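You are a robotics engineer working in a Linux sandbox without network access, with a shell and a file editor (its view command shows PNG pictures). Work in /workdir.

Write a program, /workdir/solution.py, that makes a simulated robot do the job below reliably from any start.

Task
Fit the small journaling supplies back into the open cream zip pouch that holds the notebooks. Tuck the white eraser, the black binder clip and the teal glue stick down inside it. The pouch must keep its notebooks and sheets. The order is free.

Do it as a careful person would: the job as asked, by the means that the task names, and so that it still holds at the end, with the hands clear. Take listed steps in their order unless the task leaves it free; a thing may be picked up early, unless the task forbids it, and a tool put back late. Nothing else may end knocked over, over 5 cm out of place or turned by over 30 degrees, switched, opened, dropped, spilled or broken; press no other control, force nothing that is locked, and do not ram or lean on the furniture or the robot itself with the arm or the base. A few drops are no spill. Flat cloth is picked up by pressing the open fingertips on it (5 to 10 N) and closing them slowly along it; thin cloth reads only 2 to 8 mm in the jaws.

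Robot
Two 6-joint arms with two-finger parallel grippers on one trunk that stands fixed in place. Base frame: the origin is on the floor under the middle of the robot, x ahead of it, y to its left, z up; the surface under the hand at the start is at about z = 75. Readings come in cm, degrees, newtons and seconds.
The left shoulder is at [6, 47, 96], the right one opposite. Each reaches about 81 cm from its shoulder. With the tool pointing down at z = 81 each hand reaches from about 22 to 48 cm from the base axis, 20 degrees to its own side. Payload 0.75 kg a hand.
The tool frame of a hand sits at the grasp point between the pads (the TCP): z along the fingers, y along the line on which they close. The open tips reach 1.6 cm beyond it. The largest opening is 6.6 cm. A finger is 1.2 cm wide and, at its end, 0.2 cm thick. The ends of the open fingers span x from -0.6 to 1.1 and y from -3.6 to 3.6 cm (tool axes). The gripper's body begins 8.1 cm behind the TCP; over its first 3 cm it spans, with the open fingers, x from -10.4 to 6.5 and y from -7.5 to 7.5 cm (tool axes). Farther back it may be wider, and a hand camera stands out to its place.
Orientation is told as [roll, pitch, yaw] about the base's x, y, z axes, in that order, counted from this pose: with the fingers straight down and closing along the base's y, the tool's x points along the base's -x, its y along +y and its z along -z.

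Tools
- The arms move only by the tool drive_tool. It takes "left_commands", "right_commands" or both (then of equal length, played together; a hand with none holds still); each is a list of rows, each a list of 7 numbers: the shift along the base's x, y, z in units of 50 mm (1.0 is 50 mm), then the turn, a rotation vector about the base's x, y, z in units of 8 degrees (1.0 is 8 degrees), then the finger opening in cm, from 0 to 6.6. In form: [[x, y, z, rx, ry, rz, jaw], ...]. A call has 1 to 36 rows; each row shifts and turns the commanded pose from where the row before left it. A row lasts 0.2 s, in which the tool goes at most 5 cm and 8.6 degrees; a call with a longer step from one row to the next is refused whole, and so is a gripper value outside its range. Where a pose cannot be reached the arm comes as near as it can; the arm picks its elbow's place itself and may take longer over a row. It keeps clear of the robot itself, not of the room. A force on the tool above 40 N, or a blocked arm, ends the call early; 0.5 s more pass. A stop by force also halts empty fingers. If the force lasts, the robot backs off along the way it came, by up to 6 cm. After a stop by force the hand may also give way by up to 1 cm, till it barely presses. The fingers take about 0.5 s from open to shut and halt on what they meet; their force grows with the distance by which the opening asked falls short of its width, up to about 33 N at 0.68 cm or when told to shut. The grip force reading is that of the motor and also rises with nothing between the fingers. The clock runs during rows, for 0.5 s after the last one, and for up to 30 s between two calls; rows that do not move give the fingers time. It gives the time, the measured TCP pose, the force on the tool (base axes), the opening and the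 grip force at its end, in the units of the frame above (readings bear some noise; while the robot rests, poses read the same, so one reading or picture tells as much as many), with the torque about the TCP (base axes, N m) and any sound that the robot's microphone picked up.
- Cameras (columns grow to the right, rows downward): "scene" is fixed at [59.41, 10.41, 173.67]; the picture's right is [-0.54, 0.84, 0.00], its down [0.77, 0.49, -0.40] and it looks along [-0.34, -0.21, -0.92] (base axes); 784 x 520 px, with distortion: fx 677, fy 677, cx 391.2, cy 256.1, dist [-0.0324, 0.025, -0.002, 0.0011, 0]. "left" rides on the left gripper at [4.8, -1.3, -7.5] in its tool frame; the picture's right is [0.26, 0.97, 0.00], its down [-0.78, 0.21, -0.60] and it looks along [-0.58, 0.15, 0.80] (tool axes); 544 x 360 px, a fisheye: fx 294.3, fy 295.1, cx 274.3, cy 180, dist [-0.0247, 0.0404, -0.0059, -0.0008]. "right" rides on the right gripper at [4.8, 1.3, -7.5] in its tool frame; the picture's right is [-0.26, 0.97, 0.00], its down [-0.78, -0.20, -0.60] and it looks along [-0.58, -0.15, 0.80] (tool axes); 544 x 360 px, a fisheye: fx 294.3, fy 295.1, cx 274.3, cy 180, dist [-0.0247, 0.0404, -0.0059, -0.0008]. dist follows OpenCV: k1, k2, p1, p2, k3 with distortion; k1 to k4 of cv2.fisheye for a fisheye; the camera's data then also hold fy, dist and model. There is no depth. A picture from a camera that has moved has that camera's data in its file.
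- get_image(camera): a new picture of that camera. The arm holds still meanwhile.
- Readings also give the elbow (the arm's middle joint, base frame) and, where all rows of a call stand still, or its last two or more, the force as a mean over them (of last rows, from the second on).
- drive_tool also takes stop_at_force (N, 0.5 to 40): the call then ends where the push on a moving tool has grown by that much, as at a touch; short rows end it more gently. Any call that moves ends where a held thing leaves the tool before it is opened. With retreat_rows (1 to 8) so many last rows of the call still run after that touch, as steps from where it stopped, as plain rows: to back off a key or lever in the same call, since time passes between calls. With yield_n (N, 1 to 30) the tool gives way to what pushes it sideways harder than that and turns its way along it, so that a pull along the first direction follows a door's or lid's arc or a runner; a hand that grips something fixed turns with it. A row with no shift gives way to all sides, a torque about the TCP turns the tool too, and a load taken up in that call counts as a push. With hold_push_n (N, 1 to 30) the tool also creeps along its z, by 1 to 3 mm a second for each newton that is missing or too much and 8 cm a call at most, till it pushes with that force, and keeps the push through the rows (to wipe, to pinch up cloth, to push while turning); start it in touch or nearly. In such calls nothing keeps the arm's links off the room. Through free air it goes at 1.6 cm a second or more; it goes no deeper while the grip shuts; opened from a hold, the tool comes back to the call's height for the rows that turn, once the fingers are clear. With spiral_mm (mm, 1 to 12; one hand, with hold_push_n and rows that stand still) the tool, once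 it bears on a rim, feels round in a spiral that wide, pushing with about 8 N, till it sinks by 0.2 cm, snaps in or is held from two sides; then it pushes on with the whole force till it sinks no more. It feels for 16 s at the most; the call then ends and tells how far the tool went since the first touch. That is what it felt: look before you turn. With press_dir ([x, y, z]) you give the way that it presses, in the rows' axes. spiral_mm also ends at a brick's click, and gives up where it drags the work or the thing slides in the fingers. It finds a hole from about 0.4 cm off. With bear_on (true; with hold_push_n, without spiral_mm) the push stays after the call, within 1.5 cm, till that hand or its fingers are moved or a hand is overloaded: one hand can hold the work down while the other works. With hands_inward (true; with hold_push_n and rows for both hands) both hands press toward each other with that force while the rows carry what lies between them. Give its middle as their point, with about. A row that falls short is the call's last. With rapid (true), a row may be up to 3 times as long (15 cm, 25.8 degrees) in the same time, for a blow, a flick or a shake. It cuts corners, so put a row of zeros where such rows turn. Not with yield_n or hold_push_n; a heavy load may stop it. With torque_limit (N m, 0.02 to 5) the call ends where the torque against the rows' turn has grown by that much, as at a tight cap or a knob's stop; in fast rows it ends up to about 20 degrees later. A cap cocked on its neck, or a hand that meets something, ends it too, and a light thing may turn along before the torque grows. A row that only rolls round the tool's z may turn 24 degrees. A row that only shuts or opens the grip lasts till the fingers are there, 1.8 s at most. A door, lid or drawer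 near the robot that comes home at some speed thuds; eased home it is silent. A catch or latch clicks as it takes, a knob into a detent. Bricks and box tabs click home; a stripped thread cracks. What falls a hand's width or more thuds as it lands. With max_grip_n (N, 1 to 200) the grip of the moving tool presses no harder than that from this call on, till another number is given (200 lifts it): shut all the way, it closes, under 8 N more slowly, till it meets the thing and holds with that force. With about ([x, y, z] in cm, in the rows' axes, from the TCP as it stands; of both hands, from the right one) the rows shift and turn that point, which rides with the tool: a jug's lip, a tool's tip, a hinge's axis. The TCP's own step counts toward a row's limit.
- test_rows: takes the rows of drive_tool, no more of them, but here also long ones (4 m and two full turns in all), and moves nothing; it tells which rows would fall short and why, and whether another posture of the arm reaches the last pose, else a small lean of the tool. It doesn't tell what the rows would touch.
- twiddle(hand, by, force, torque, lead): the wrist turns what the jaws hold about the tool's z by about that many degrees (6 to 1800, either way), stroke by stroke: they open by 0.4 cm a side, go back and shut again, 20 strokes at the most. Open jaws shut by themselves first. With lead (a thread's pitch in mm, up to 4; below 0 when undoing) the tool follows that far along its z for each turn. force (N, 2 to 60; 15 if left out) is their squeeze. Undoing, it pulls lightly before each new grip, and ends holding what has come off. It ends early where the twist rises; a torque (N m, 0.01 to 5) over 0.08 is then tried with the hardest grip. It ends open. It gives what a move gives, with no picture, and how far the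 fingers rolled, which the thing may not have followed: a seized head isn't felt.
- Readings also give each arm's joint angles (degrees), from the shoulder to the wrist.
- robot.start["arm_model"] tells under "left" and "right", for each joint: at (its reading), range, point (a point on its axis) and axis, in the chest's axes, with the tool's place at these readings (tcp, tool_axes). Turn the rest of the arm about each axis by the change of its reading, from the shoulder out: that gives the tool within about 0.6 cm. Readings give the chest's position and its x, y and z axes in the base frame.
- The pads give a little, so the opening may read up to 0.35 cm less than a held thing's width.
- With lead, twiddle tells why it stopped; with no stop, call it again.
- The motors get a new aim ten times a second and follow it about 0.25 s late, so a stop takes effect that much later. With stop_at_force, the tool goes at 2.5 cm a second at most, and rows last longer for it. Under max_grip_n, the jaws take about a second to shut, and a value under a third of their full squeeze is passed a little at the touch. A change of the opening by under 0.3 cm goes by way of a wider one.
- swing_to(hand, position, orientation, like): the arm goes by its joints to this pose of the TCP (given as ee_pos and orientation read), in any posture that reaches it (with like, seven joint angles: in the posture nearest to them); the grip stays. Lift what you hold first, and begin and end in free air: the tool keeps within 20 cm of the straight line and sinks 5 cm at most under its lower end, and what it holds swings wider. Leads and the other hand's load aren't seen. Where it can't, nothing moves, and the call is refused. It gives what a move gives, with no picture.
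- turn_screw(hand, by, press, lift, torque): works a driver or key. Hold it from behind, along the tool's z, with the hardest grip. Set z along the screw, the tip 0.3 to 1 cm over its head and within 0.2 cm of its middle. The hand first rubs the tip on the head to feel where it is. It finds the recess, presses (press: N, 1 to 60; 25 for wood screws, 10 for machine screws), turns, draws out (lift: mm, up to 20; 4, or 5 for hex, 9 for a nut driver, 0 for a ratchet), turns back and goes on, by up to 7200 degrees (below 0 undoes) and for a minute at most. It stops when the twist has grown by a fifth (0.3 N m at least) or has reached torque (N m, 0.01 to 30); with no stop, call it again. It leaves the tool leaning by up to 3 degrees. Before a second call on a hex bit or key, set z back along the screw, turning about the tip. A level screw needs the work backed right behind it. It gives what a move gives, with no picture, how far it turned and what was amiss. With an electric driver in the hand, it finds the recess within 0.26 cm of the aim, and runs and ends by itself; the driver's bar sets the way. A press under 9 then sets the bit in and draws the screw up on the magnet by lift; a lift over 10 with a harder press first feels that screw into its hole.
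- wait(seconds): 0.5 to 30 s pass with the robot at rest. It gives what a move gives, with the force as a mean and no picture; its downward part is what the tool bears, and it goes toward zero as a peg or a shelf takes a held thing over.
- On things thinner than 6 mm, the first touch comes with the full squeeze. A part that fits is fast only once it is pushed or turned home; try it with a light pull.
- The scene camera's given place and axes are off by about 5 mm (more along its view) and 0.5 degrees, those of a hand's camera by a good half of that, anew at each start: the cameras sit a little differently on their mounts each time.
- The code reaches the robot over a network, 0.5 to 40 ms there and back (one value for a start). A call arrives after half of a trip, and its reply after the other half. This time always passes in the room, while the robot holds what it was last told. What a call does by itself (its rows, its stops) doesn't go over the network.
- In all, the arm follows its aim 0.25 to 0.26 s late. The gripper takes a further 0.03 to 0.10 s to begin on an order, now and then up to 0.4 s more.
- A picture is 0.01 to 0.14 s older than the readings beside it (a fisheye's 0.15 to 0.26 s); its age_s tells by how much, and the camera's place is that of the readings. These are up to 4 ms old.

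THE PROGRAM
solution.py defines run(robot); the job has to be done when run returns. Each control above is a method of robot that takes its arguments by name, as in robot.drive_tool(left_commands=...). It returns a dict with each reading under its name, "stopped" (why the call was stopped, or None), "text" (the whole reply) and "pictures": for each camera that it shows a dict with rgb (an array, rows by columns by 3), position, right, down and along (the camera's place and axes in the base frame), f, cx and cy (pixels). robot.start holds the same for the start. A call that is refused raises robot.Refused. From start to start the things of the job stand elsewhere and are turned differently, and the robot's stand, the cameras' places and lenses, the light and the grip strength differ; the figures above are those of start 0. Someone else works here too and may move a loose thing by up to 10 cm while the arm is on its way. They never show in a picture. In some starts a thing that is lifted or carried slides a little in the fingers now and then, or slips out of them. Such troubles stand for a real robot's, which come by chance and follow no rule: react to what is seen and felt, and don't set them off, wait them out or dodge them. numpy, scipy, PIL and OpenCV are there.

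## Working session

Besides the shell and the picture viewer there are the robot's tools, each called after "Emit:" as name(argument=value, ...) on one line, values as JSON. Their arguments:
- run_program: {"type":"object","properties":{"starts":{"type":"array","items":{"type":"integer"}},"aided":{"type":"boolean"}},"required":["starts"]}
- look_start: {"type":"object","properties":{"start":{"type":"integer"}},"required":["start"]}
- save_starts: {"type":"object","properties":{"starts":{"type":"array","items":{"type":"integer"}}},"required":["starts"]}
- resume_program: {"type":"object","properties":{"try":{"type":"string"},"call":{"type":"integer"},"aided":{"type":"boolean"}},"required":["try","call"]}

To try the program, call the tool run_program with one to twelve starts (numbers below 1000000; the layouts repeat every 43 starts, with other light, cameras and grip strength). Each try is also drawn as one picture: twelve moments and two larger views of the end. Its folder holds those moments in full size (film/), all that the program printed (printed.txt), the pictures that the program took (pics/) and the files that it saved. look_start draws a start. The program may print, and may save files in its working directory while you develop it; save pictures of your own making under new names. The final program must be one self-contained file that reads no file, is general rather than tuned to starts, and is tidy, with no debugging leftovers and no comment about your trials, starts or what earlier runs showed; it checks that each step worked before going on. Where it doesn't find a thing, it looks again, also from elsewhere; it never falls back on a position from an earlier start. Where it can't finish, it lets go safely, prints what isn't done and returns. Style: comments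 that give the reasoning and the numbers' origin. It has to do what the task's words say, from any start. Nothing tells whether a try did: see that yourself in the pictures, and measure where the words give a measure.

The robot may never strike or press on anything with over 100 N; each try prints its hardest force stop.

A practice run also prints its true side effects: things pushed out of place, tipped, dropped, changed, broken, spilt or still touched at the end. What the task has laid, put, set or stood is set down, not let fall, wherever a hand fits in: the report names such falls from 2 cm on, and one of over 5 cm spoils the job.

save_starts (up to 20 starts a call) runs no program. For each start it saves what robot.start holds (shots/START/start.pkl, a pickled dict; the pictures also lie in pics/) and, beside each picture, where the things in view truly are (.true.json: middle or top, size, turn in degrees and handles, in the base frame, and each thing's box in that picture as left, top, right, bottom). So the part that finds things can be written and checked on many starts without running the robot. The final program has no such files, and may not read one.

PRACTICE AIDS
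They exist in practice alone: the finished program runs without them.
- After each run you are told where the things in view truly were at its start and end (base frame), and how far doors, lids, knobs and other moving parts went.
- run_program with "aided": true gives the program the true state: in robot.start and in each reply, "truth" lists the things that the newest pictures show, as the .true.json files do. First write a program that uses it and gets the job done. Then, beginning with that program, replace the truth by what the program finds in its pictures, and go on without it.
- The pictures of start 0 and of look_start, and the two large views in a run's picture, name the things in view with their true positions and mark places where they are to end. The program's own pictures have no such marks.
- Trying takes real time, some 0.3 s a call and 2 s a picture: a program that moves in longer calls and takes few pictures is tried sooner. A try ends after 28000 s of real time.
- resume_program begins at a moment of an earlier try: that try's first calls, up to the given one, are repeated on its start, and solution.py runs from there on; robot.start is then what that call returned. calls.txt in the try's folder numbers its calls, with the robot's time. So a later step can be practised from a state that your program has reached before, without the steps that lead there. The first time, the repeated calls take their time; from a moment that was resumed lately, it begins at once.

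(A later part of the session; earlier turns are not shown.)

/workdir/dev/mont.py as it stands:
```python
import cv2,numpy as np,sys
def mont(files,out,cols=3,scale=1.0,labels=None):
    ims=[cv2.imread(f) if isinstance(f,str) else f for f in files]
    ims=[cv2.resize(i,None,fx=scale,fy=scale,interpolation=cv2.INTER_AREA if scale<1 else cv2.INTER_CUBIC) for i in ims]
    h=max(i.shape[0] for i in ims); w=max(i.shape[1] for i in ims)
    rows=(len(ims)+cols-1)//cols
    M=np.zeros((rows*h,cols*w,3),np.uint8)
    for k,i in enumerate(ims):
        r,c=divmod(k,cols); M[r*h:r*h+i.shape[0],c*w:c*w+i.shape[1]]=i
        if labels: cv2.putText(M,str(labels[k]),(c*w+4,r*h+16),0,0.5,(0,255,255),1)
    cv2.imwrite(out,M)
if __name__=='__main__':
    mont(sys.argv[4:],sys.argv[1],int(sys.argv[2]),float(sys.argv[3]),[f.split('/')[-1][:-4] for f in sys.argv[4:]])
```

```bash
cd /workdir; ls parts; cat parts/0*.py parts/10_geometry.py parts/20_arm.py
```

```text
10_geometry.py
15_vision.py
17_things.py
20_arm.py
50_job.py
from contextlib import suppress
from copy import copy
from itertools import chain, product

import cv2
import numpy as np
from scipy.linalg import block_diag
from scipy.spatial import ConvexHull
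from scipy.spatial.transform import Rotation

# ---------------------------------------------------------------- geometry (cm, degrees)

AHEAD, LEFT, UP = np.eye(3)
FINGERS_DOWN = np.diag([-1.0, 1.0, -1.0])    # the tool's axes at orientation [0, 0, 0]
TABLE = 75.0


def turn(vector):
    """Rotation matrix of a rotation vector in degrees."""
    return cv2.Rodrigues(np.radians(np.asarray(vector, float)))[0]


def turn_between(old, new):
    return Rotation.from_matrix(new @ old.T).as_rotvec(degrees=True)


def level(heading):
    return turn(UP * heading) @ AHEAD


def bearing(vector):
    return np.degrees(np.arctan2(vector[1], vector[0]))


def wrap(angle):
    return (angle + 180) % 360 - 180


def at_height(point, z):
    return np.array([point[0], point[1], z])


def hand_axes(heading, tilt=0, camera_up=False):
    """Fingers leaning by tilt from straight down toward the heading, closing level.

    The hand's camera is then on the underside; half a roll brings it to the top."""
    return turn(UP * heading) @ turn(-LEFT * tilt) @ FINGERS_DOWN @ turn(UP * 180 * camera_up)


class Pose:
    """Where a rigid thing is: its origin and its axes (columns) in the base frame."""

    def __init__(self, origin, axes):
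        self.origin, self.axes = np.asarray(origin, float), axes

    @classmethod
    def upright(cls, origin, heading):
        return cls(origin, turn(UP * heading))

    @property
    def heading(self):
        return bearing(self.axes[:, 0])

    def place(self, points):
        return np.asarray(points, float) @ self.axes.T + self.origin

    def local(self, points):
        return (np.asarray(points, float) - self.origin) @ self.axes

    def inverse(self):
        return Pose(self.local(np.zeros(3)), self.axes.T)

    def shifted(self, shift):
        return Pose(self.origin + shift, self.axes)

    def __matmul__(self, other):
        return Pose(self.place(other.origin), self.axes @ other.axes)


def alike(one, other, distance, angle):
    return np.linalg.norm(one.origin - other.origin) < distance and np.linalg.norm(turn_between(one.axes, other.axes)) < angle


def grid_points(xs, ys, zs):
    return np.array([(x, y, z) for x in xs for y in ys for z in zs], float)


class Block:
    """An upright box that the hand has to keep clear of."""

    def __init__(self, pose, low, high):
        self.pose, self.low, self.high = pose, np.array(low, float), np.array(high, float)

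    def distance(self, points):
        local = self.pose.local(points)
        outside = np.maximum(self.low - local, local - self.high)
        return (np.linalg.norm(np.maximum(outside, 0), axis=-1) + np.minimum(outside.max(-1), 0)).min()


# The plate that carries the two arms, as the scene camera shows it.
PLATFORM = Block(Pose.upright([0, 0, 0], 0), [-25, -62, 0], [17, 62, 83.3])


# ---------------------------------------------------------------- the arms

OPEN = 6.6
CLEAR_HEIGHT = RIM + 3    # a hand may truly be 2 cm lower than read
# The hand's body in tool axes is a cross: the finger rail, a big bracket toward -x, the camera
# toward +x, and the wrist behind them. Extents from the robot's data sheet and the scene picture.
HAND_BODY = np.vstack([
    grid_points([-3.5, 0, 3], np.linspace(-7.5, 7.5, 9), [-8.1, -11]),
    grid_points([-10.4, -8, -6], [-2.6, 0, 2.6], [-8.6, -12]),
    grid_points([4, 6.4], [-2.4, 0, 2.4], [-7.2, -9]),
    grid_points([-3.5, 0, 3.5], [-3.5, 0, 3.5], [-15, -20])])


def finger_points(gap):
    """Outline of the two fingers, which thicken from 0.2 cm at the tip to 4 cm at the rail."""
    return np.array([(x, side * y, 1.6 - 9.7 * t) for t in np.linspace(0, 1, 8) for side in (-1, 1)
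                     for y in (gap / 2, gap / 2 + 0.2 + 4 * t) for x in (-0.6 - t, 1.1 + t)])


def finger_solids(gap):
    """What hides the camera's view: each finger's wedge, and the round cover at its root."""
    wedge = [(x, y, z) for z, xs, ys in ((1.7, (-0.2, 1.0), (0, 0.3)), (-4.5, (-1.3, 1.9), (0, 3.2))) for x in xs for y in ys]
    cover = [(0.4 + 2.1 * np.cos(a), y, -5.2 + 2.1 * np.sin(a)) for a in np.arange(12) * np.pi / 6 for y in (0.3, 4.2)]
    return [(np.array(part) + [0, gap / 2, 0]) * [1, side, 1] for part in (wedge, cover) for side in (-1, 1)]


class Arm:
    """One arm: closed-form kinematics, and moves that make up for its soft, sticking joints."""

    JOINTS = [0, 1, 3, 4, 5, 6]    # of the seven readings, the third is no real joint
    # Folded over the robot's own plate: out of the scene camera's view and of the other arm's way.
    PARKED = np.array([100.0, -32, 118, 0, 94, 0])

    def __init__(self, robot, name):
        self.robot, self.name = robot, name
        self.side = 1 if name == "left" else -1
        model = robot.start["arm_model"][name]
        _, shoulder, _, elbow, _, wrist, _ = np.array(model["point"])
        self.shoulder = shoulder + robot.start["chest position"]
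        self.upper, self.fore = np.linalg.norm(elbow - shoulder), np.linalg.norm(wrist - elbow)
        self.hand = np.linalg.norm(model["tcp"] - wrist)
        outward = level(-self.side * model["at"][0])
        self.crank = bearing([(elbow - shoulder)[2], (elbow - shoulder) @ outward]) - model["at"][1]
        self.limits = np.array(model["range"])[self.JOINTS].T
        self.jaw = OPEN
        self.read(robot.start)
        self.commanded, self.lead = self.pose, np.zeros(6)
        self.mount = self.pose.inverse() @ Picture(robot.start["pictures"][name]).camera
        self.load = self.source = None    # what it holds, and the pose at which it took it

    def look(self):
        parts = finger_solids(self.gap) + ([self.load.corners] if self.load else [])
        return Picture(self.robot.get_image(camera=self.name)["pictures"][self.name], map(self.pose.place, parts))

    def lowest(self, pose):
        """Height of the lowest point of the hand, and of what it holds, at this pose."""
        return pose.place(np.vstack([HAND_BODY, finger_points(self.jaw), *([self.load.corners] if self.load else [])]))[:, 2].min()

    def raised(self, pose):
        return pose.shifted(UP * max(0, CLEAR_HEIGHT - self.lowest(pose)))

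    def forward(self, q):
        base = turn(-UP * self.side * q[0])
        fore = base @ turn(LEFT * (q[1] + q[2]))
        axes = fore @ turn(-UP * self.side * q[3]) @ turn(LEFT * q[4]) @ turn(-UP * self.side * q[5])
        upper = base @ turn(LEFT * (q[1] + self.crank))
        return Pose(self.shoulder + self.upper * upper[:, 2] + self.fore * fore[:, 2] + self.hand * axes[:, 2], axes)

    def inverse(self, pose):
        """Joint angles with the elbow up and the wrist bent forward; an arm too short stretches."""
        wrist = pose.origin - self.hand * pose.axes[:, 2] - self.shoulder
        cosine = (wrist @ wrist - self.upper ** 2 - self.fore ** 2) / (2 * self.upper * self.fore)
        bend = np.arccos(np.clip(cosine, -1, 1))
        upper = (bearing([wrist[2], np.hypot(*wrist[:2])])
                 - bearing([self.upper + self.fore * np.cos(bend), self.fore * np.sin(bend)]))
        fore = upper + np.degrees(bend)
        rest = (turn(UP * bearing(wrist)) @ turn(LEFT * fore)).T @ pose.axes
        return np.array([-self.side * bearing(wrist), upper - self.crank, fore - upper + self.crank,
                         -self.side * bearing(rest[:, 2]), np.degrees(np.arccos(np.clip(rest[2, 2], -1, 1))),
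                         -self.side * bearing([-rest[2, 0], rest[2, 1]])])

    def ease(self, pose):
        """Degrees left before a joint limit, a straight elbow or a straight wrist; below 0 out of reach."""
        q = self.inverse(pose)
        return min((q - self.limits[0]).min() - 3, (self.limits[1] - q).min() - 3, q[2] - self.crank - 12, q[4] - 10)

    def read(self, reply):
        self.reply = reply
        axes = Rotation.from_euler("xyz", reply[self.name + "_orientation"], degrees=True).as_matrix()
        self.pose = Pose(reply[self.name + "_ee_pos"], axes @ FINGERS_DOWN)
        self.q = self.inverse(self.pose)
        self.gap = reply[self.name + "_finger_gap"]

    def play(self, pose):
        """How far each joint trails its command while it moves: friction, more with a long lever."""
        lever = (np.hypot(*(pose.origin - self.shoulder)[:2]) - 50) / 20
        return np.array([0.17, 1.15 + 0.18 * lever, 0.32, 0.2, 0.28, 0.24])

    def aim(self, q, lead):
        """The pose to command for these angles. The elbow follows a fifth of the shoulder's lead by itself."""
        return self.forward(q + lead - [0, 0, 0.2 * lead[1], 0, 0, 0])

    def rows_to(self, pose):
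        """Rows of drive_tool (5 cm, 8 degrees a unit) that take the command on to this pose."""
        shift, spin = pose.origin - self.commanded.origin, turn_between(self.commanded.axes, pose.axes)
        count = int(max(1, np.ceil(np.linalg.norm(shift) / 4.9), np.ceil(np.linalg.norm(spin) / 8.4)))
        self.commanded = pose
        return [[*map(float, shift / 5 / count), *map(float, spin / 8 / count), float(self.jaw)]] * count

    def drive(self, rows, **options):
        for first in range(0, len(rows), 36):
            self.read(self.robot.drive_tool(**{self.name + "_commands": rows[first:first + 36]}, **options))
            if self.reply["stopped"]:    # a stop resets the command to where the tool is
                self.commanded, self.lead = self.pose, np.zeros(6)
                return False
        return True

    def follow(self, path, give=None):
        """Go through these joint angles, each joint commanded ahead by its play. False if stopped.

        With give, it feels its way down: the force reading is mostly friction, but the soft arm
        falls behind by 1 cm for about 6.5 N. It stops, and eases off, once that lag has grown by give."""
        model = self.aim(self.q, self.lead)
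        # What the command holds beyond the play is the sag under gravity: keep it.
        sag, twist = self.commanded.origin - model.origin, model.axes.T @ self.commanded.axes
        start, last, lead, run, rows, lags, arrived = self.q, self.q, self.lead, np.zeros(6), [], [], True
        for q in [*path, path[-1]]:
            step, last = q - last, q
            run = np.where(run * step >= 0, run + step, step)
            lead = np.where(np.abs(run) > 0.12, np.sign(run) * self.play(self.forward(q)), lead)
            ahead = self.aim(q, lead)
            rows += self.rows_to(Pose(ahead.origin + sag, ahead.axes @ twist))
            if give:
                if not self.drive(rows):
                    return False
                lags.append(self.pose.origin[2] - self.forward(q).origin[2])
                rows, arrived = [], lags[-1] < min(0.25, np.median(lags)) + give
                if not arrived:
                    rows = self.rows_to(self.commanded.shifted(UP * lags[-1]))
                    break
        if not self.drive(rows):
            return False
        play = self.play(self.pose)
        self.lead = np.where(np.abs(self.q - start) > 0.25, np.sign(lead) * play,
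                             np.clip(lead + last - self.q, -play, play))
        return arrived

    def line(self, *goals, step=3.0, give=None):
        """Straight lines through the goals, step cm in each row of 0.2 s."""
        path, here = [], self.pose
        for goal in goals:
            shift, spin = goal.origin - here.origin, turn_between(here.axes, goal.axes)
            count = int(max(1, np.ceil(np.linalg.norm(shift) / step), np.ceil(np.linalg.norm(spin) / 7)))
            path += [self.inverse(Pose(here.origin + shift * k / count, turn(spin * k / count) @ here.axes))
                     for k in range(1, count + 1)]
            here = goal
        return self.follow(path, give)

    def miss(self, goal):
        return np.linalg.norm(self.pose.origin - goal.origin)

    def creep(self, goal):
        """A line in legs of 1 cm, each set out afresh from the reading, so that errors do not add up."""
        start = self.pose.origin
        for share in np.linspace(0, 1, int(self.miss(goal)) + 2)[1:]:
            leg = Pose(start + (goal.origin - start) * share, goal.axes)
            if not self.line(leg, step=0.4):    # in a stretched arm, friction alone can read as 40 N
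                self.line(leg, step=0.25)

    def bob(self, rise, give=None):
        """Up or down by the shoulder alone. With the other joints at rest the lag is steady to
        0.1 cm, so a light touch shows, and nothing scrapes sideways on what is touched."""
        lever = np.hypot(*(self.pose.origin - self.shoulder)[:2])
        heights = np.linspace(0, rise, int(abs(rise) / 0.2) + 2)[1:]
        return self.follow([self.q - [0, np.degrees(height / lever), 0, 0, 0, 0] for height in heights], give)

    def joint_path(self, goal):
        """Even steps in joint space, each short enough for one row."""
        probe = [self.forward(q) for q in np.linspace(self.q, goal, 13)]
        rows = np.cumsum([0] + [max(np.linalg.norm(b.origin - a.origin) / 4.2,
                                    np.linalg.norm(turn_between(a.axes, b.axes)) / 7.6, 1e-3)
                                for a, b in zip(probe, probe[1:])])
        shares = np.interp(np.linspace(0, rows[-1], int(rows[-1]) + 2)[1:], rows, np.linspace(0, 1, 13))
        return [self.q + (goal - self.q) * share for share in shares]

    def rise(self):
        if self.lowest(self.pose) < CLEAR_HEIGHT - 1:
            self.line(self.raised(self.pose), step=2)

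    def swing(self, goal):
        """Up, then through joint space to these angles, the way arched to keep the hand high."""
        self.rise()
        path = self.joint_path(goal)
        for index, q in enumerate(path[:-1]):
            pose = self.forward(q)
            # Raised by the shoulder joint alone, which cannot run into a limit of the wrist.
            lack = max(0, CLEAR_HEIGHT - self.lowest(pose)) / np.hypot(*(pose.origin - self.shoulder)[:2])
            path[index] = q - np.array([0, np.degrees(lack), 0, 0, 0, 0])
        return self.follow(path)

    def park(self):
        if np.abs(self.q - self.PARKED).max() > 5:
            self.swing(self.PARKED)

    def set_jaws(self, opening):
        """A stop by force halts the fingers too, so the order is given again."""
        self.jaw = opening
        return any(self.drive(self.rows_to(self.commanded)) for _ in range(3))
cat: 'parts/0*.py': No such file or directory
```

```bash
cd /workdir; sed -n 262,305p parts/50_job.py; cat parts/15_vision.py parts/17_things.py
```

```text
        found = []
        for arm, grasp in product(self.arms, grasps(supply, pose, for_pouch)):
            if plain and grasp.cost > 3:
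                continue
            load = Load(supply, grasp.pose.inverse() @ pose)
            key = self.pouch, arm, supply, round(load.tilt / 3)
            if for_pouch and key not in self.hangings:
                self.hangings[key] = self.hanging(arm, load)
            hanging = self.hangings[key] if for_pouch else [0]
            if hanging and (comfort := self.comfort(arm, grasp)) is not None:
                found.append((comfort + hanging[0], arm, grasp))
        return sorted(found, key=lambda plan: -plan[0])

    def free_spots(self, near):
        """Bare table in front of the robot, where the scene picture shows no sharp edge; nearest first."""
        disc = grid_points(np.arange(-4.5, 5, 0.3), np.arange(-4.5, 5, 0.3), [0]).reshape(32, 32, 3)
        sharpness = np.linalg.norm(self.scene.layer(1.5)[1][..., :2], axis=-1)
        spots = [at_height(near, TABLE), *grid_points(range(27, 44, 4), range(-24, 25, 6), [TABLE])]
        costs = [np.linalg.norm((spot - near)[:2]) / 4 + 150 * (sample(sharpness, self.scene.pixels(spot + disc)) > 0.6).mean()
                 * (np.linalg.norm((spot - near)[:2]) > 3) for spot in spots]
        return [spots[index] for index in np.argsort(costs) if self.clearance(spots[index] + 0.5 * UP) > 6.5]

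    def plan_move(self, supply, pose):
        """A grasp, and a pose to set the thing down at from which it can be taken for the pouch."""
        moves = self.plans(supply, pose, False)
        moves = [plan for arm in self.arms for flip in (True, False)
                 for plan in [plan for plan in moves if plan[1] is arm and (plan[2].pose.axes[:, 1] @ pose.axes[:, 1] > 0) == flip][:2]]
        best = None
        for rank, spot in enumerate(self.free_spots(pose.origin)):
            for spin in range(0, 360, 360 if same_all_round(supply, pose) else 30):
                target = Pose(at_height(spot, pose.origin[2]), turn(UP * spin) @ pose.axes)
                for comfort, arm, grasp in moves:
                    there = target @ pose.inverse() @ grasp.pose
                    after = self.comfort(arm, Grasp(there, grasp.opening, 0, 4 * UP))
                    if after is not None and (plans := self.plans(supply, target, True, plain=True)):
                        merit = comfort + after + 2 * plans[0][0] - rank / 2 - max(0, WELL_IN - spot[0])
                        if not best or merit > best[0]:
                            best = merit, arm, grasp, there
            if best and rank > 8:
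                break
        return best[1:] if best else None

    # ------------------------------------------------------------ handling



# ---------------------------------------------------------------- seeing

# What sets a surface off from its surroundings, as weights on the logarithms of red, green and
# blue. Only differences across an edge are used, so exposure and colour cast drop out. The wooden
# table is richer in red than in blue by a logarithm of about 0.4, in light and in shade alike;
# white, black and steel are not. Glossy black mirrors the wood, so its darkness has to count too.
GREY, BLACK, PALE = np.array([[-4, 0, 4], [-4.5, -0.5, 3.5], [-1.5, 0, 3.5]])
TEAL, YELLOW, WHITE, PLAIN = np.array([[-2, 2, 0], [1.5, 1.5, -3], [0.5, 0, 2.5], [0, 0, 0]])


class Picture:
    """A picture with its camera's model. A hand's own fingers and load are blanked out."""

    def __init__(self, shot, blanks=()):
        u, _, v = np.linalg.svd(np.transpose([shot["right"], shot["down"], shot["along"]]))
        self.camera = Pose(shot["position"], u @ v)
        self.focal, self.centre = np.array([shot["f"], shot["fy"]]), np.array([shot["cx"], shot["cy"]])
        self.lens, self.fisheye = np.array(shot["dist"], float), shot["model"] == "fisheye"
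        self.rgb = np.asarray(shot["rgb"], np.float32)
        self.free = np.ones(self.rgb.shape[:2], np.float32)
        for corners in blanks:
            hull = cv2.convexHull(np.int32(self.pixels(corners)))
            cv2.fillConvexPoly(self.free, hull, 0)
            cv2.polylines(self.free, [hull], True, 0, 16)    # the camera's mount is some 3 mm off
        self.layers = {}

    def unmasked(self):
        whole = copy(self)
        whole.free, whole.layers = np.ones_like(self.free), {}
        return whole

    def pixels(self, points):
        x, y, z = np.moveaxis(self.camera.local(points), -1, 0)
        k = self.lens
        if self.fisheye:
            radius = np.hypot(x, y) + 1e-9
            angle = np.minimum(np.arctan2(radius, z), 1.5)
            scale = angle * np.polyval([*k[::-1], 1], angle ** 2) / radius
            return np.stack([x * scale, y * scale], -1) * self.focal + self.centre
        x, y = x / z, y / z
        r2 = x * x + y * y
        scale = np.polyval([k[4], k[1], k[0], 1], r2) + 2 * (k[2] * y + k[3] * x)
        return np.stack([x * scale + k[3] * r2, y * scale + k[2] * r2], -1) * self.focal + self.centre

    def pixels_per_cm(self, point):
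        return self.focal[0] / np.linalg.norm(point - self.camera.origin)

    def layer(self, blur):
        """At this blur: the log colours, and each edge's sharpness with its doubled direction."""
        if blur not in self.layers:
            smooth = cv2.GaussianBlur(self.rgb, (0, 0), blur)
            down, right = np.gradient(smooth, axis=(0, 1))
            energy = (right ** 2 + down ** 2).sum(2) + 1e-6
            # Measured against the steepest slope nearby, an edge peaks at 1 whatever its contrast.
            # The floor, a slope of 1 to 4 grey levels across the blur, keeps grain and wood figure out.
            floor = 3 * ((0.7 + smooth.mean(2) / 85) / blur) ** 2
            window = cv2.getStructuringElement(cv2.MORPH_ELLIPSE, (2 * round(2 * blur + 1) + 1,) * 2)
            scale = self.free / (cv2.dilate(energy, window) + floor)
            edges = np.dstack([(right ** 2 - down ** 2).sum(2) * scale, 2 * (right * down).sum(2) * scale, self.free])
            self.layers[blur] = np.log(smooth + 12), edges
        return self.layers[blur]

    def probe(self, outline, origins, axes, blur, reach=0.15):
        """Per pose and outline point: how sharp an edge runs along it and how well the tone steps
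        across it (both -1 to 1), the colour reach cm inside, whether it is in view, and its length."""
        colours, edges = self.layer(blur)
        points, steps, tones = outline
        at, ahead = (self.pixels(origins[:, None] + p @ axes.transpose(0, 2, 1)) for p in (points, points + steps))
        length = np.linalg.norm(ahead - at, axis=-1) + 1e-9
        inward = (ahead - at)[..., ::-1] * [1, -1] / length[..., None]
        edge = sample(edges, at)
        sharp = edge[..., 0] * (inward[..., 0] ** 2 - inward[..., 1] ** 2) + edge[..., 1] * 2 * inward.prod(-1)
        inward *= max(1.5 * blur + 0.5, reach * self.pixels_per_cm(origins[0]))
        inside, outside = sample(colours, at + inward), sample(colours, at - inward)
        return sharp, np.tanh(((inside - outside) * tones).sum(-1)), inside, edge[..., 2], length

    def support(self, outline, origins, axes, blur):
        """Per pose and outline point: its support (-1 to 1), whether it is in view, and its length."""
        sharp, contrast, _, in_view, length = self.probe(outline, origins, axes, blur)
        return np.where(outline[2].any(1), 0.65 * sharp + 0.35 * contrast * in_view, sharp), in_view, length


def sample(image, pixels):
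    return cv2.remap(image, np.float32(pixels), None, cv2.INTER_LINEAR)


class Solid:
    """A convex part of a thing, of one tone."""

    def __init__(self, corners, tone):
        hull = ConvexHull(corners)
        self.planes, self.tone = hull.equations, tone
        # Each edge once per face it bounds, running anticlockwise as seen from outside that face.
        ends, faces = [], []
        for face, (triangle, neighbours) in enumerate(zip(hull.points[hull.simplices], hull.neighbors)):
            sense = int(np.sign(np.cross(triangle[1] - triangle[0], triangle[2] - triangle[0]) @ self.planes[face, :3]))
            ends += [[triangle[(k + sense) % 3], triangle[(k - sense) % 3]] for k in range(3)]
            faces += [[face, neighbour] for neighbour in neighbours]
        self.ends, self.faces = np.array(ends), np.array(faces)
        normals = self.planes[self.faces, :3]
        self.creases = ((normals[:, 0] * normals[:, 1]).sum(1) < 0.65) & (self.faces[:, 0] < self.faces[:, 1])

    def contour(self, eye):
        front = (self.planes @ [*eye, 1] > 0)[self.faces]
        return ([(start, end, self.tone, 1) for start, end in self.ends[front[:, 0] & ~front[:, 1]]]
                + [(start, end, PLAIN, 0.7) for start, end in self.ends[front.all(1) & self.creases]])

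    def hides(self, points, eye):
        normals = self.planes[:, :3].T
        rate = (eye - points) @ normals + 1e-9
        crossing = -(points @ normals + self.planes[:, 3] + 0.04) / rate
        return np.where(rate < 0, crossing, 0).max(1) < np.where(rate > 0, crossing, 1).min(1)


def polyline(points, tone, weight=1):
    """Fixed lines of a shape; seen from above, the toned surface lies to their left."""
    points = np.array(points, float)
    return [(start, end, tone, weight) for start, end in zip(points, points[1:])]


class Shape:
    """What a thing looks like: the contours of its solids, and fixed lines.

    bends are the ways in which a soft thing yields: functions that tell how far each point moves."""

    def __init__(self, solids=(), lines=(), bends=()):
        self.solids, self.lines, self.bends = solids, list(lines), bends

    def bent(self, outline, amounts):
        points, steps, tones = outline
        return points + sum(amount[:, None, None] * bend(points) for amount, bend in zip(amounts.T, self.bends)), steps, tones

    def outline(self, eye, count):
        """Points spread evenly over the lines as seen from eye, with their directions and tones."""
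        lines = self.lines + [line for solid in self.solids for line in solid.contour(eye)]
        starts, ends, tones, weights = map(np.array, zip(*lines))
        lengths = weights * np.linalg.norm(np.cross(ends - starts, eye - starts), axis=1) / ((eye - starts) ** 2).sum(1)
        totals = np.cumsum([0, *lengths])
        place = np.interp((np.arange(count) + 0.5) / count * totals[-1], totals, np.arange(len(totals)))
        line = place.astype(int)
        steps = (ends - starts)[line]
        points = starts[line] + steps * (place - line)[:, None]
        shown = ~np.any([np.zeros(count, bool), *(solid.hides(points, eye) for solid in self.solids)], 0)
        return points[shown], 0.02 * (steps / lengths[line, None] * weights[line, None] * totals[-1] / count)[shown], tones[line][shown]


class Sighting:
    """A shape at a pose in a picture.

    quality is the mean support for its outline. Clutter often matches two or three sides of a
    thing, so relief tells how the weakest quarter of its first solid's outline stands out."""

    def __init__(self, picture, shape, pose, amounts):
        outline = shape.bent(shape.outline(pose.local(picture.camera.origin), 160), amounts[None])
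        view = outline, pose.origin[None], pose.axes[None], max(0.8, round(0.04 * picture.pixels_per_cm(pose.origin)))
        support, in_view, length = picture.support(*view)
        self.pose, self.in_view, self.length = pose, in_view.mean(), length.sum()
        self.quality, self.relief = support.mean() / max(self.in_view, 0.3), 0
        if shape.solids:
            tone = shape.solids[0].tone
            own = (outline[2] == tone).all(1) & (in_view > 0.5)
            contrast, colours = (values[own] for values in picture.probe(*view, 0.35)[1:3])
            # Teal stands out from wood as grey does. On its own scale it reads 0.65 or more, grey 0.2 at most.
            right_colour = (colours @ TEAL > 0.5) == np.array_equal(tone, TEAL)
            self.relief = np.sort([0, *contrast * right_colour])[:own.sum() // 4 + 1].mean()


def fit(picture, shape, guess, shifts, turns, effort=3000):
    """The pose near guess whose outline the picture supports best.

    shifts and turns are rows of vectors (cm, degrees): the ways in which the guess may be wrong,
    each as long as its standard deviation. A swarm of poses is drawn from them and then bred,
    on a less and less blurred picture."""
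    ways = block_diag(shifts, turns, np.eye(len(shape.bends)))
    random = np.random.default_rng(0)
    swarm = random.normal(size=(effort, len(ways))) * random.uniform(0.3, 1.3, (effort, 1))
    scale = picture.pixels_per_cm(guess.origin)
    # A step of 1 cm, of 20 degrees or of 2 bends moves an outline by about 1 cm.
    stride = np.minimum(1 / np.linalg.norm(ways / np.repeat([1, 20, 2], [3, 3, len(shape.bends)]), axis=1), 2)
    best = guess
    for width in np.geomspace(0.3, 0.02, 14):
        blur = max(0.8, round(width * scale * 0.6))
        change = swarm @ ways
        origins = guess.origin + change[:, :3]
        axes = Rotation.from_rotvec(change[:, 3:6], degrees=True).as_matrix() @ guess.axes
        outline = shape.outline(best.local(picture.camera.origin), 48 if width > 0.2 else 110)
        support, in_view, length = picture.support(shape.bent(outline, change[:, 6:]), origins, axes, blur)
        # Summed by length, so that matching all of a thing beats matching one face of it.
        merit = ((support - 0.15 * in_view) * length).sum(1) / np.median(length.sum(1))
        order = np.argsort(0.006 * (swarm ** 2).sum(1) - merit)[:24]
        best = Pose(origins[order[0]], axes[order[0]])
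        parent, one, other = swarm[order[random.integers(24, size=(3, effort // 10))]]
        swarm = np.vstack([swarm[order], parent + 0.6 * (one - other) + random.normal(size=parent.shape) * width * stride * 0.7])
    return Sighting(picture, shape, best, change[order[0], 6:])


def proposals(picture, shape, rest, count):
    """The likeliest poses on the whole table for a thing that rests like the pose rest.

    The picture is redrawn as seen from above, and the thing's outline slid over it at each heading."""
    cell, span = 0.3, 40
    points, steps, tones = shape.outline(rest.local(rest.origin + 300 * UP), 150)
    points, steps = rest.place(points)[tones.any(1)], steps[tones.any(1)] @ rest.axes.T
    tones = tones[tones.any(1)]
    middle = at_height(points.mean(0), 0)
    rest, points = rest.shifted(-middle), points - middle
    ground = np.stack(np.meshgrid(np.arange(18, 85, cell), np.arange(-58, 68, cell), [np.median(points[:, 2])]), -1)[:, :, 0]
    pixels = picture.pixels(ground)
    colours = cv2.GaussianBlur(sample(picture.layer(0.8)[0], pixels), (0, 0), 0.8)
    in_view = cv2.erode(sample(picture.free, pixels), np.ones((5, 5)))
    slopes = {}
    for tone in np.unique(tones, axis=0):
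        slope = np.float32(np.gradient(colours @ tone, axis=(1, 0)))
        slopes[tuple(tone)] = slope * in_view / np.sqrt((slope ** 2).sum(0) + 0.3 ** 2)
    headings, scores = np.arange(0, 360, 10), []
    for heading in headings:
        cells = np.round((points @ turn(UP * heading).T)[:, 1::-1] / cell).astype(int) + span
        inward = steps @ turn(UP * (heading + 90)).T / np.linalg.norm(steps, axis=1, keepdims=True)
        score = 0
        for tone, slope in slopes.items():
            for axis in (0, 1):
                kernel = np.zeros((2 * span + 1,) * 2, np.float32)
                np.add.at(kernel, tuple(cells.T), inward[:, axis] * (tones == tone).all(1))
                score = score + cv2.filter2D(slope[axis], -1, kernel, borderType=cv2.BORDER_CONSTANT)
        scores.append(score)
    best = np.max(scores, 0)
    peaks = np.argwhere(best == cv2.dilate(best, np.ones((17, 17))))
    peaks = sorted(map(tuple, peaks), key=lambda peak: -best[peak])[:count]
    # Which end is which often shows only in details that this coarse match leaves out.
    return [[Pose.upright(at_height(ground[peak], 0), headings[np.argmax([score[peak] for score in scores])] + flip) @ rest
             for flip in (0, 180)] for peak in peaks]


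def refit(picture, shape, guess, across, depth, tilt, spin, effort=3000):
    """A fit whose doubts lie across and along the line of sight, in tilt, and about the vertical."""
    ray = guess.origin - picture.camera.origin
    sight = np.linalg.svd([ray])[2]
    return fit(picture, shape, guess, sight * [[depth], [across], [across]], np.diag([tilt, tilt, spin]), effort)


def search(picture, shape, rest, count, effort=700):
    """Sightings all over the table, the best first. A hand's camera may point 2 to 6 degrees off."""
    depth, tilt = (1.0, 2.0) if picture.fisheye else (0.1, 0.1)
    found = [max((refit(picture, shape, guess, 0.5, depth, tilt, 8, effort) for guess in guesses), key=lambda seen: seen.quality)
             for guesses in proposals(picture, shape, rest, count)]
    return sorted(found, key=lambda seen: -seen.quality)


# ---------------------------------------------------------------- the things

def barrel(*rings):
    return [(x, radius * np.cos(angle), radius * np.sin(angle)) for x, radius in rings for angle in np.arange(20) * np.pi / 10]


# A supply's frame sits in the middle of its bounding box. x runs along it, from the end that the
# jaws take to the foot that goes into the pouch first; y runs across the jaws.
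# Between the black fingers, a white thing stands out by its brightness more than by its colour,
# and the cap's lit dome stands out from its shaded side.
DOME = (-4.85, 0.5), (-4.7, 1.0), (-4.35, 1.24)
GLUE_SHAPE = Shape([Solid(barrel(*DOME, (-1.3, 1.24)), TEAL), Solid(barrel((-1.3, 1.17), (4.85, 1.17)), GREY)])
HELD_GLUE_SHAPE = Shape([Solid(barrel(*DOME), TEAL), Solid(barrel((-4.35, 1.15), (-1.3, 1.24)), TEAL),
                         Solid(barrel((-1.3, 1.17), (4.85, 1.17)), WHITE)])
ERASER_SHAPE, HELD_ERASER_SHAPE = (Shape([Solid(grid_points([-3.1, 3.1], [-1.08, 1.08], [-0.6, 0.57]), tone)])
                                   for tone in (GREY, (GREY + 2 * PALE) / 3))
CLIP_PROFILE = [(-2.65, 0.81), (-1.15, 0.81), (-0.65, 0), (-1.15, -0.81), (-2.65, -0.81)]
CLIP_WIRE = np.array([(-0.65, 1.1, 0), (-0.15, 0.55, 0), (2.1, 0.6, -0.1), (2.58, 0.28, -0.15)])
CLIP_SHAPE = Shape([Solid([(x, y, z) for x, z in CLIP_PROFILE for y in (-1.6, 1.6)], BLACK)],
                   polyline([*CLIP_WIRE, *(CLIP_WIRE * [1, -1, 1])[::-1]], PLAIN, 0.6))
CLIP_REVERSED = Pose.upright([-3.3, 0, 0], 180)    # with the body in the same place


class Supply:
    """size: along x, y, z. rests: the ways it can stand or lie, the usual one first.
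    quality: the least that its outline gets in a clear view."""

    def __init__(self, name, shape, size, rests, quality, held_shape=None):
        self.name, self.shape, self.size, self.quality = name, shape, np.array(size), quality
        self.held_shape = held_shape or shape
        self.rests = [Pose(UP * (TABLE + self.extent(turn(spin), UP) / 2), turn(spin)) for spin in rests]
        self.corners = grid_points(*np.outer(self.size, [-0.5, 0.5]))

    def extent(self, axes, direction):
        return np.abs(direction @ axes) @ self.size

    def certain(self, seen):
        return seen.in_view > 0.85 and seen.quality > self.quality and seen.relief > 0.3

    def likely(self, seen):
        return seen.quality > 0.75 * self.quality and seen.relief > 0.12


GLUE = Supply("glue stick", GLUE_SHAPE, (9.7, 2.45, 2.45), [LEFT * 90, UP * 0], 0.4, HELD_GLUE_SHAPE)
ERASER = Supply("eraser", ERASER_SHAPE, (6.2, 2.2, 1.2), [UP * 0, AHEAD * 90, LEFT * 90], 0.48, HELD_ERASER_SHAPE)
CLIP = Supply("binder clip", CLIP_SHAPE, (5.3, 3.2, 1.65), [UP * 0], 0.28)

# The pouch's frame sits in the middle of its mouth; x runs toward the zip's slider. The rim is
# a pale band 0.55 cm wide round the lens-shaped mouth; the yellow notebook marks the middle.
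RIM, BOOKS = 87.5, 85.85    # heights of the rim and of the tallest notebook
RIM_X = [-10.6, -9, -7, -5, -2.5, 0, 2.5, 4.5, 6, 7.3, 8.7]
RIM_LEFT = np.transpose([RIM_X, [0.46, 0.99, 1.97, 2.54, 2.83, 2.97, 3.19, 3.26, 2.86, 1.84, 0.42], np.zeros(11)])
RIM_RIGHT = np.transpose([RIM_X, [0.3, -0.27, -1.73, -2.66, -3.31, -3.6, -3.38, -2.78, -1.94, -0.91, 0.12], np.zeros(11)])


def band(line):
    """Both borders of the rim along one side, the inner one without the ends where the sides meet."""
    across = np.cross(np.gradient(line, axis=0), UP)
    across *= 0.28 / np.linalg.norm(across, axis=1, keepdims=True)
    return polyline(line + across, PALE, 0.8) + polyline((line - across)[-2:0:-1], PALE)


def bulge(middle, side, shift):
    """The canvas gives way round this x, on one side (1 left, -1 right) or on both (0)."""
    def bend(points):
        x, y, z = points.T
        return np.outer(np.exp(-((x - middle) / 4.5) ** 2) * (z > -1) * (side * (y - 0.3) >= 0), shift)
    return bend


POUCH_SHAPE = Shape(
    lines=band(RIM_RIGHT) + band(RIM_LEFT[::-1]) + polyline(
        [(x, y, BOOKS - RIM) for x, y in ((7, 0.72), (-7.2, 0.72), (-7.2, -0.55), (7, -0.55))], YELLOW, 0.7),
    bends=[bulge(-3.5, 1, 0.5 * LEFT), bulge(-3.5, -1, 0.6 * LEFT), bulge(2.5, 1, 0.3 * LEFT), bulge(2.5, -1, 0.4 * LEFT),
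           bulge(-11, 0, 0.4 * AHEAD), bulge(-11, 0, 0.3 * LEFT)])
POUCH_REST = Pose.upright(UP * RIM, 0)


def pouch_blocks(pouch):
    """The body, and the narrow beak by which the rim overhangs it at the end without the slider."""
    return [Block(pouch, [-9, -3.7, TABLE - RIM], [11.5, 3.7, 0.2]), Block(pouch, [-11.4, -1.6, -8], [-9, 1.6, 0.2])]
```

```bash
cd /workdir; cat build.sh dev/tail.py; cat dev/lib.py; ls runs/028_start88; cat runs/028_start88/printed.txt | head -50
```

```text
cat /workdir/parts/*.py > /workdir/solution.py; [ "$1" = final ] || cat /workdir/dev/tail.py >> /workdir/solution.py


# ======== development logging (not part of the solution)
import builtins, pickle, time as _time
_LOG=open('log.txt','w'); _REC=[]; _S={'n':0,'truth':{},'pic':None,'job':None}
def log(*a): builtins.print(*a,file=_LOG,flush=True)
def print(*a): builtins.print(*a); log('!!',*a)
_NAMES={id(GLUE_SHAPE):'glue stick',id(HELD_GLUE_SHAPE):'glue stick',id(ERASER_SHAPE):'eraser',id(HELD_ERASER_SHAPE):'eraser',id(CLIP_SHAPE):'binder clip',id(POUCH_SHAPE):'canvas zip pouch'}
def _pp(p): return (p.origin.copy(),p.axes.copy())
def _tpouch():
    t=_S['truth'].get('canvas zip pouch')
    if t:
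        k=np.array(t['corners']); P=Pose.upright(at_height(t['centre'],0),bearing(k[0]-k[1]+k[3]-k[2]))
        if 'TP' not in _S or np.linalg.norm(P.origin-_S['TP'].origin)>1.2: _S['TP']=P; log('  true pouch',P.origin.round(1),round(P.heading))
        return _S['TP']
def _where(n):
    t=_S['now'].get(n); P=_tpouch()
    return '' if not(t and P) else f"{n[:2]}{P.local(t['centre']).round(1)} t{t.get('tilt')} {t.get('foot_top_z')}"
class _Tipped(Exception): pass
class _Robot:
    def __init__(s,r): s.r=r; s.start=r.start; s.Refused=r.Refused; s.t=0
    def drive_tool(s,**k):
        _S['n']+=1; o=s.r.drive_tool(**k); s.t=o['time_s']
        h='left' if 'left_commands' in k else 'right'; a=[a for a in _S['job'].arms if a.name==h][0]
        _REC.append(dict(kind='drive',n=_S['n'],who=[__import__('sys')._getframe(i).f_code.co_name for i in (2,3,4,5)],rows=len(k[h+'_commands']),cmd=a.commanded.origin.copy(),pos=np.array(o[h+'_ee_pos']),force=np.array(o[h+'_contact_force']),gap=o[h+'_finger_gap'],stop=o['stopped']))
        if o['stopped']: log('STOP',_S['n'],o['stopped'])
        return o
    def get_image(s,camera):
        _S['n']+=1; o=s.r.get_image(camera=camera); _S['pic']=f"{_S['n']:03d}_{camera}"
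        _S['now']={t['name']:t for t in o.get('truth',[])}; _S['truth'].update(_S['now'])
        if _S['now'].get('canvas zip pouch',{}).get('centre',[0,0,99])[2]<79: _S['tipped']=_S.get('tipped',0)+1
        if _S.get('tipped',0)>1: log('!! TIPPED'); raise _Tipped
        arm=[a for a in _S['job'].arms if a.name==camera]
        _REC.append(dict(kind='pic',pic=_S['pic'],truth=_S['now'],gap=arm[0].gap if arm else None,tool=_pp(arm[0].pose) if arm else None,load=(arm[0].load.supply.name,_pp(arm[0].load.pose)) if arm and arm[0].load else None,pouch=_pp(_S['job'].pouch) if _S['job'].pouch else None)); return o
_pinit=Picture.__init__
def _pi(s,*a): _pinit(s,*a); s.name=_S['pic']
Picture.__init__=_pi
_search,_fit=search,fit; _depth=[0]
def search(picture,shape,rest,count,*a):
    _depth[0]+=1; r=_search(picture,shape,rest,count,*a); _depth[0]-=1; n=_NAMES[id(shape)]; t=_S['now'].get(n)
    _REC.append(dict(kind='search',pic=picture.name,name=n,rest=_pp(rest),found=[(_pp(x.pose),x.quality,x.in_view) for x in r]))
    return r
def fit(picture,shape,guess,shifts,turns,effort=3000):
    r=_fit(picture,shape,guess,shifts,turns,effort)
    if not _depth[0]:
        n=_NAMES[id(shape)]; who=__import__('sys')._getframe(1).f_code.co_name; who=__import__('sys')._getframe(2).f_code.co_name if who=='refit' else who
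        _REC.append(dict(kind='fit',who=who,pic=picture.name,name=n,guess=_pp(guess),shifts=shifts,turns=turns,effort=effort,pose=_pp(r.pose),q=r.quality,v=r.in_view))
        if who!='<genexpr>': log(f'  {picture.name} {who} {n[:2]} q{r.quality:.2f} r{r.relief:.2f} v{r.in_view:.2f} d{guess.local(r.pose.origin).round(1)} w{(turn_between(guess.axes,r.pose.axes)@guess.axes).round()}')
    return r
def _wrap(cls,name,before=None,after=None):
    f=getattr(cls,name)
    def g(s,*a,**k):
        if before: before(s,*a,**k)
        r=f(s,*a,**k)
        if after: after(r,s,*a,**k)
        return r
    setattr(cls,name,g)
def _cand(r,s,picture,supply):
    t=_S['now'].get(supply.name)
    log(f'  {picture.name} cand {supply.name[:2]}',' '.join(f"{x.quality:.2f}/{x.relief:.2f}@{x.pose.origin[:2].round().astype(int)}"+('*' if t and np.linalg.norm((x.pose.origin-t['centre'])[:2])<4 else '') for x in r[:3]), f"true {t['centre']} {t['yaw']}" if t and supply is _S.get('sup') else '')
_wrap(Job,'candidates',after=_cand)
_wrap(Job,'locate',before=lambda s,sup,**k:(_S.update(sup=sup),log(f'{"  confirm" if k else "=="} {sup.name} t={s.robot.t}')),after=lambda r,s,sup,**k:r and log('  located',r.origin.round(1),round(r.heading)))
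_wrap(Job,'take',before=lambda s,sup,p,a,g:log(f'take {a.name} hd{bearing(g.pose.axes[:,2]):.0f} tilt{np.degrees(np.arccos(-g.pose.axes[2,2])):.0f} open{g.opening:.1f} cost{g.cost:.1f} comfort{s.comfort(a,g):.0f} q{a.inverse(g.pose).round()}'),
      after=lambda r,s,sup,p,a,g:log(f'  taken gap {a.gap} foot{a.load.foot.round(1)} tilt{a.load.tilt:.0f}'))
_wrap(Job,'set_down',before=lambda s,a,g:log('set_down',g.origin.round()))
_wrap(Job,'plan_move',before=lambda *a:_S.update(c=_time.process_time()),after=lambda r,*a:log('  plan_move',bool(r),round(_time.process_time()-_S['c'],1),'s'))
def _sp(r,s,a):
    _S['P']=r[1]; log(f'tuck {a.name} q{a.q.round()} tilt{a.load.tilt:.0f} foot{a.load.foot.round(1)}'); _S['in']=a; _state(a,False)
def _state(a,look=True):
    if not a.load or not _S['truth'] and not _S.get('P'): return
    if look and _S['truth']: a.look()
    L=a.load; P=_S['P']; T=a.pose@L.pose
    log(f"   believed centre{(P.local(T.origin)+RIM*UP).round(1)} foot{(P.local(a.pose.place(L.foot))+RIM*UP).round(1)} | {_where(L.supply.name)} "+(' '.join(f"{m[:2]}{_tpouch().local(_S['now'][m]['centre'])[1]:.1f}" for m in ('kraft card','grey notebook','yellow notebook') if m in _S['now']) if _tpouch() else ''))
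_wrap(Job,'sight_pouch',after=_sp)
_wrap(Arm,'bob',after=lambda r,a,*x,**k:(log('   sink',r) if k.get('give') else log('   hop'),_S.get('in') is a and _state(a)))
_wrap(Arm,'creep',after=lambda r,a,*x,**k:_S.get('in') is a and _state(a))
_wrap(Arm,'line',after=lambda r,a,*x,**k:k.get('give') and (log('   sink',r),_S.get('in') is a and _state(a)))
def _done(r,s,a):
    _S['in']=None
    if _S['truth']: a.look(); log('  END',' | '.join(filter(None,map(_where,('glue stick','eraser','binder clip')))),_S['truth']['canvas zip pouch']['centre'])
_wrap(Job,'tuck',after=_done)
_wrap(Job,'check_load',after=lambda r,s,a,p:log(f'  {p.name} check_load foot{a.load.foot.round(1)} tilt{a.load.tilt:.0f} lean{a.load.lean:.0f}'))
_wrap(Job,'poke',before=lambda s,a:log('   sink poke'))
_wrap(Job,'sinks',after=lambda r,s,a:log('   gone',r,a.gap))
_wrap(Job,'recover',before=lambda s:_S.update({'in':None}))
_wrap(Job,'__init__',after=lambda r,s,robot:_S.update(job=s))
_run=run
def run(robot):
    _S['now']={}
    try: _run(_Robot(robot))
    except _Tipped: print('pouch tipped')
    finally: pickle.dump(_REC,open('rec.pkl','wb')); log('cpu',round(_time.process_time()))
import glob,json,pickle,sys,time
sys.path.insert(0,'/workdir/dev')
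for _f in sorted(glob.glob('/workdir/parts/*.py')): exec(compile(open(_f).read(),_f,'exec'))
from mont import mont
from cam import truths
def shot(path):
    p=json.load(open(path+'.json')); p['rgb']=cv2.imread(path+'.png')[...,::-1].copy(); return p
def tool_of(sh,side):
    "tool pose from the camera's pose"
    r=np.array([.26*side,.97,0]); d=np.array([-.78,.205*side,-.6]); a=np.array([-.58,.15*side,.8])
    u,_,v=np.linalg.svd(np.array([r,d,a]).T); mount=Pose([4.83,-1.28*side,-7.54],u@v)
    u,_,v=np.linalg.svd(np.transpose([sh['right'],sh['down'],sh['along']])); return Pose(sh['position'],u@v)@mount.inverse()
def pic(path,gap=None):
    sh=shot(path)
    if 'scene' in path or gap is None: return Picture(sh)
    T=tool_of(sh,1 if 'left' in path else -1); F=finger_points(gap)
    P=Picture(sh,[T.place(F[F[:,1]*s>0]) for s in (-1,1)]); P.tool=T; return P
def draw(P,shape,pose,size,out=300,also=(),centre=None,text=''):
    c=pose.origin if centre is None else centre
    a,b=P.pixels(c); k=P.pixels_per_cm(c)*size/out
    im=cv2.warpAffine(np.uint8(P.rgb[...,::-1]),np.array([[k,0,a-out/2*k],[0,k,b-out/2*k]]),(out,out),flags=cv2.INTER_CUBIC|cv2.WARP_INVERSE_MAP)
    for p,col in [*((q,(255,128,0)) for q in also),(pose,(0,255,0))]:
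        pts=shape.outline(p.local(P.camera.origin),90 if size<16 else 160)[0]
        for u in (P.pixels(p.place(pts))-[a,b])/k+out/2: cv2.circle(im,tuple(np.int32(u*16)),14,col,-1,cv2.LINE_AA,4)
    cv2.putText(im,text,(3,out-5),0,.45,(0,255,255),1)
    return im
def true_pose(t):
    n=t['name']
    if n=='glue stick': return Pose(t['centre'],turn(LEFT*90))
    if n=='canvas zip pouch':
        k=np.array(t['corners']); return Pose.upright(at_height(t['centre'],75),bearing(k[0]-k[1]+k[3]-k[2]))
    return Pose.upright(t['centre'],t['yaw']+(90 if n=='binder clip' else 0))
SH={'glue stick':GLUE_SHAPE,'eraser':ERASER_SHAPE,'binder clip':CLIP_SHAPE,'canvas zip pouch':POUCH_SHAPE}
SUP={s.name:s for s in (GLUE,ERASER,CLIP)}
class Run:
    def __init__(s,name):
        s.name=name; s.R=pickle.load(open(f'/workdir/runs/{name}/rec.pkl','rb'))
        fs=sorted((f[:-4] for f in glob.glob(f'/workdir/runs/{name}/pics/*.png') if not f.split('/')[-1].startswith('000')),key=lambda f:int(f.split('/')[-1].split('_')[0]))
        s.pics={r['pic']:dict(r,path=f) for r,f in zip([r for r in s.R if r['kind']=='pic'],fs)}
        s.fits=[r for r in s.R if r['kind']=='fit']
    def pic(s,n):
        r=s.pics[n]; sh=shot(r['path'])
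        if r['tool'] is None: return Picture(sh)
        T=Pose(*r['tool']); P=Picture(sh,[T.place(p) for p in finger_solids(r['gap'])]); P.tool=T; return P
def show(ims,cols,scale=1.0): mont(ims,'/workdir/view/m.png',min(cols,len(ims)),scale)
def whole(run,k,fits=True):
    P=run.pic(k); im=np.uint8(P.rgb[...,::-1]).copy(); c,_=cv2.findContours(np.uint8(P.free==0),cv2.RETR_LIST,1); cv2.drawContours(im,c,-1,(0,120,0),1)
    for n,t in run.pics[k]['truth'].items():
        if n in SUP: cv2.circle(im,np.int32(P.pixels(np.array(t['centre']))),3,(0,0,255))
    def dr(n,p,col):
        p=Pose(*p)
        for u in P.pixels(p.place(SH[n].outline(p.local(P.camera.origin),120 if 'pouch' in n else 50)[0])): cv2.circle(im,tuple(np.int32(u*16)),12,col,-1,cv2.LINE_AA,4)
    for r in run.R:
        if r.get('pic')==k and r['kind']=='fit': dr(r['name'],r['pose'],(0,255,0))
        if r.get('pic')==k and r['kind']=='search' and 'pouch' not in r['name']:
            for p,q,v in r['found'][:3]: dr(r['name'],p,(0,255,255))
    cv2.putText(im,run.name[4:]+' '+k,(3,15),0,.5,(0,255,255)); return im
calls.txt
film
film.png
log.txt
pics
printed.txt
rec.pkl
solution.py
eraser: it is no longer where it was
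eraser: it is not to be seen
eraser: the fingers met something
eraser: it is not to be seen
eraser: it is not to be seen
eraser: the grip is not sound
eraser: it is not to be seen
Not in the pouch: eraser.
```

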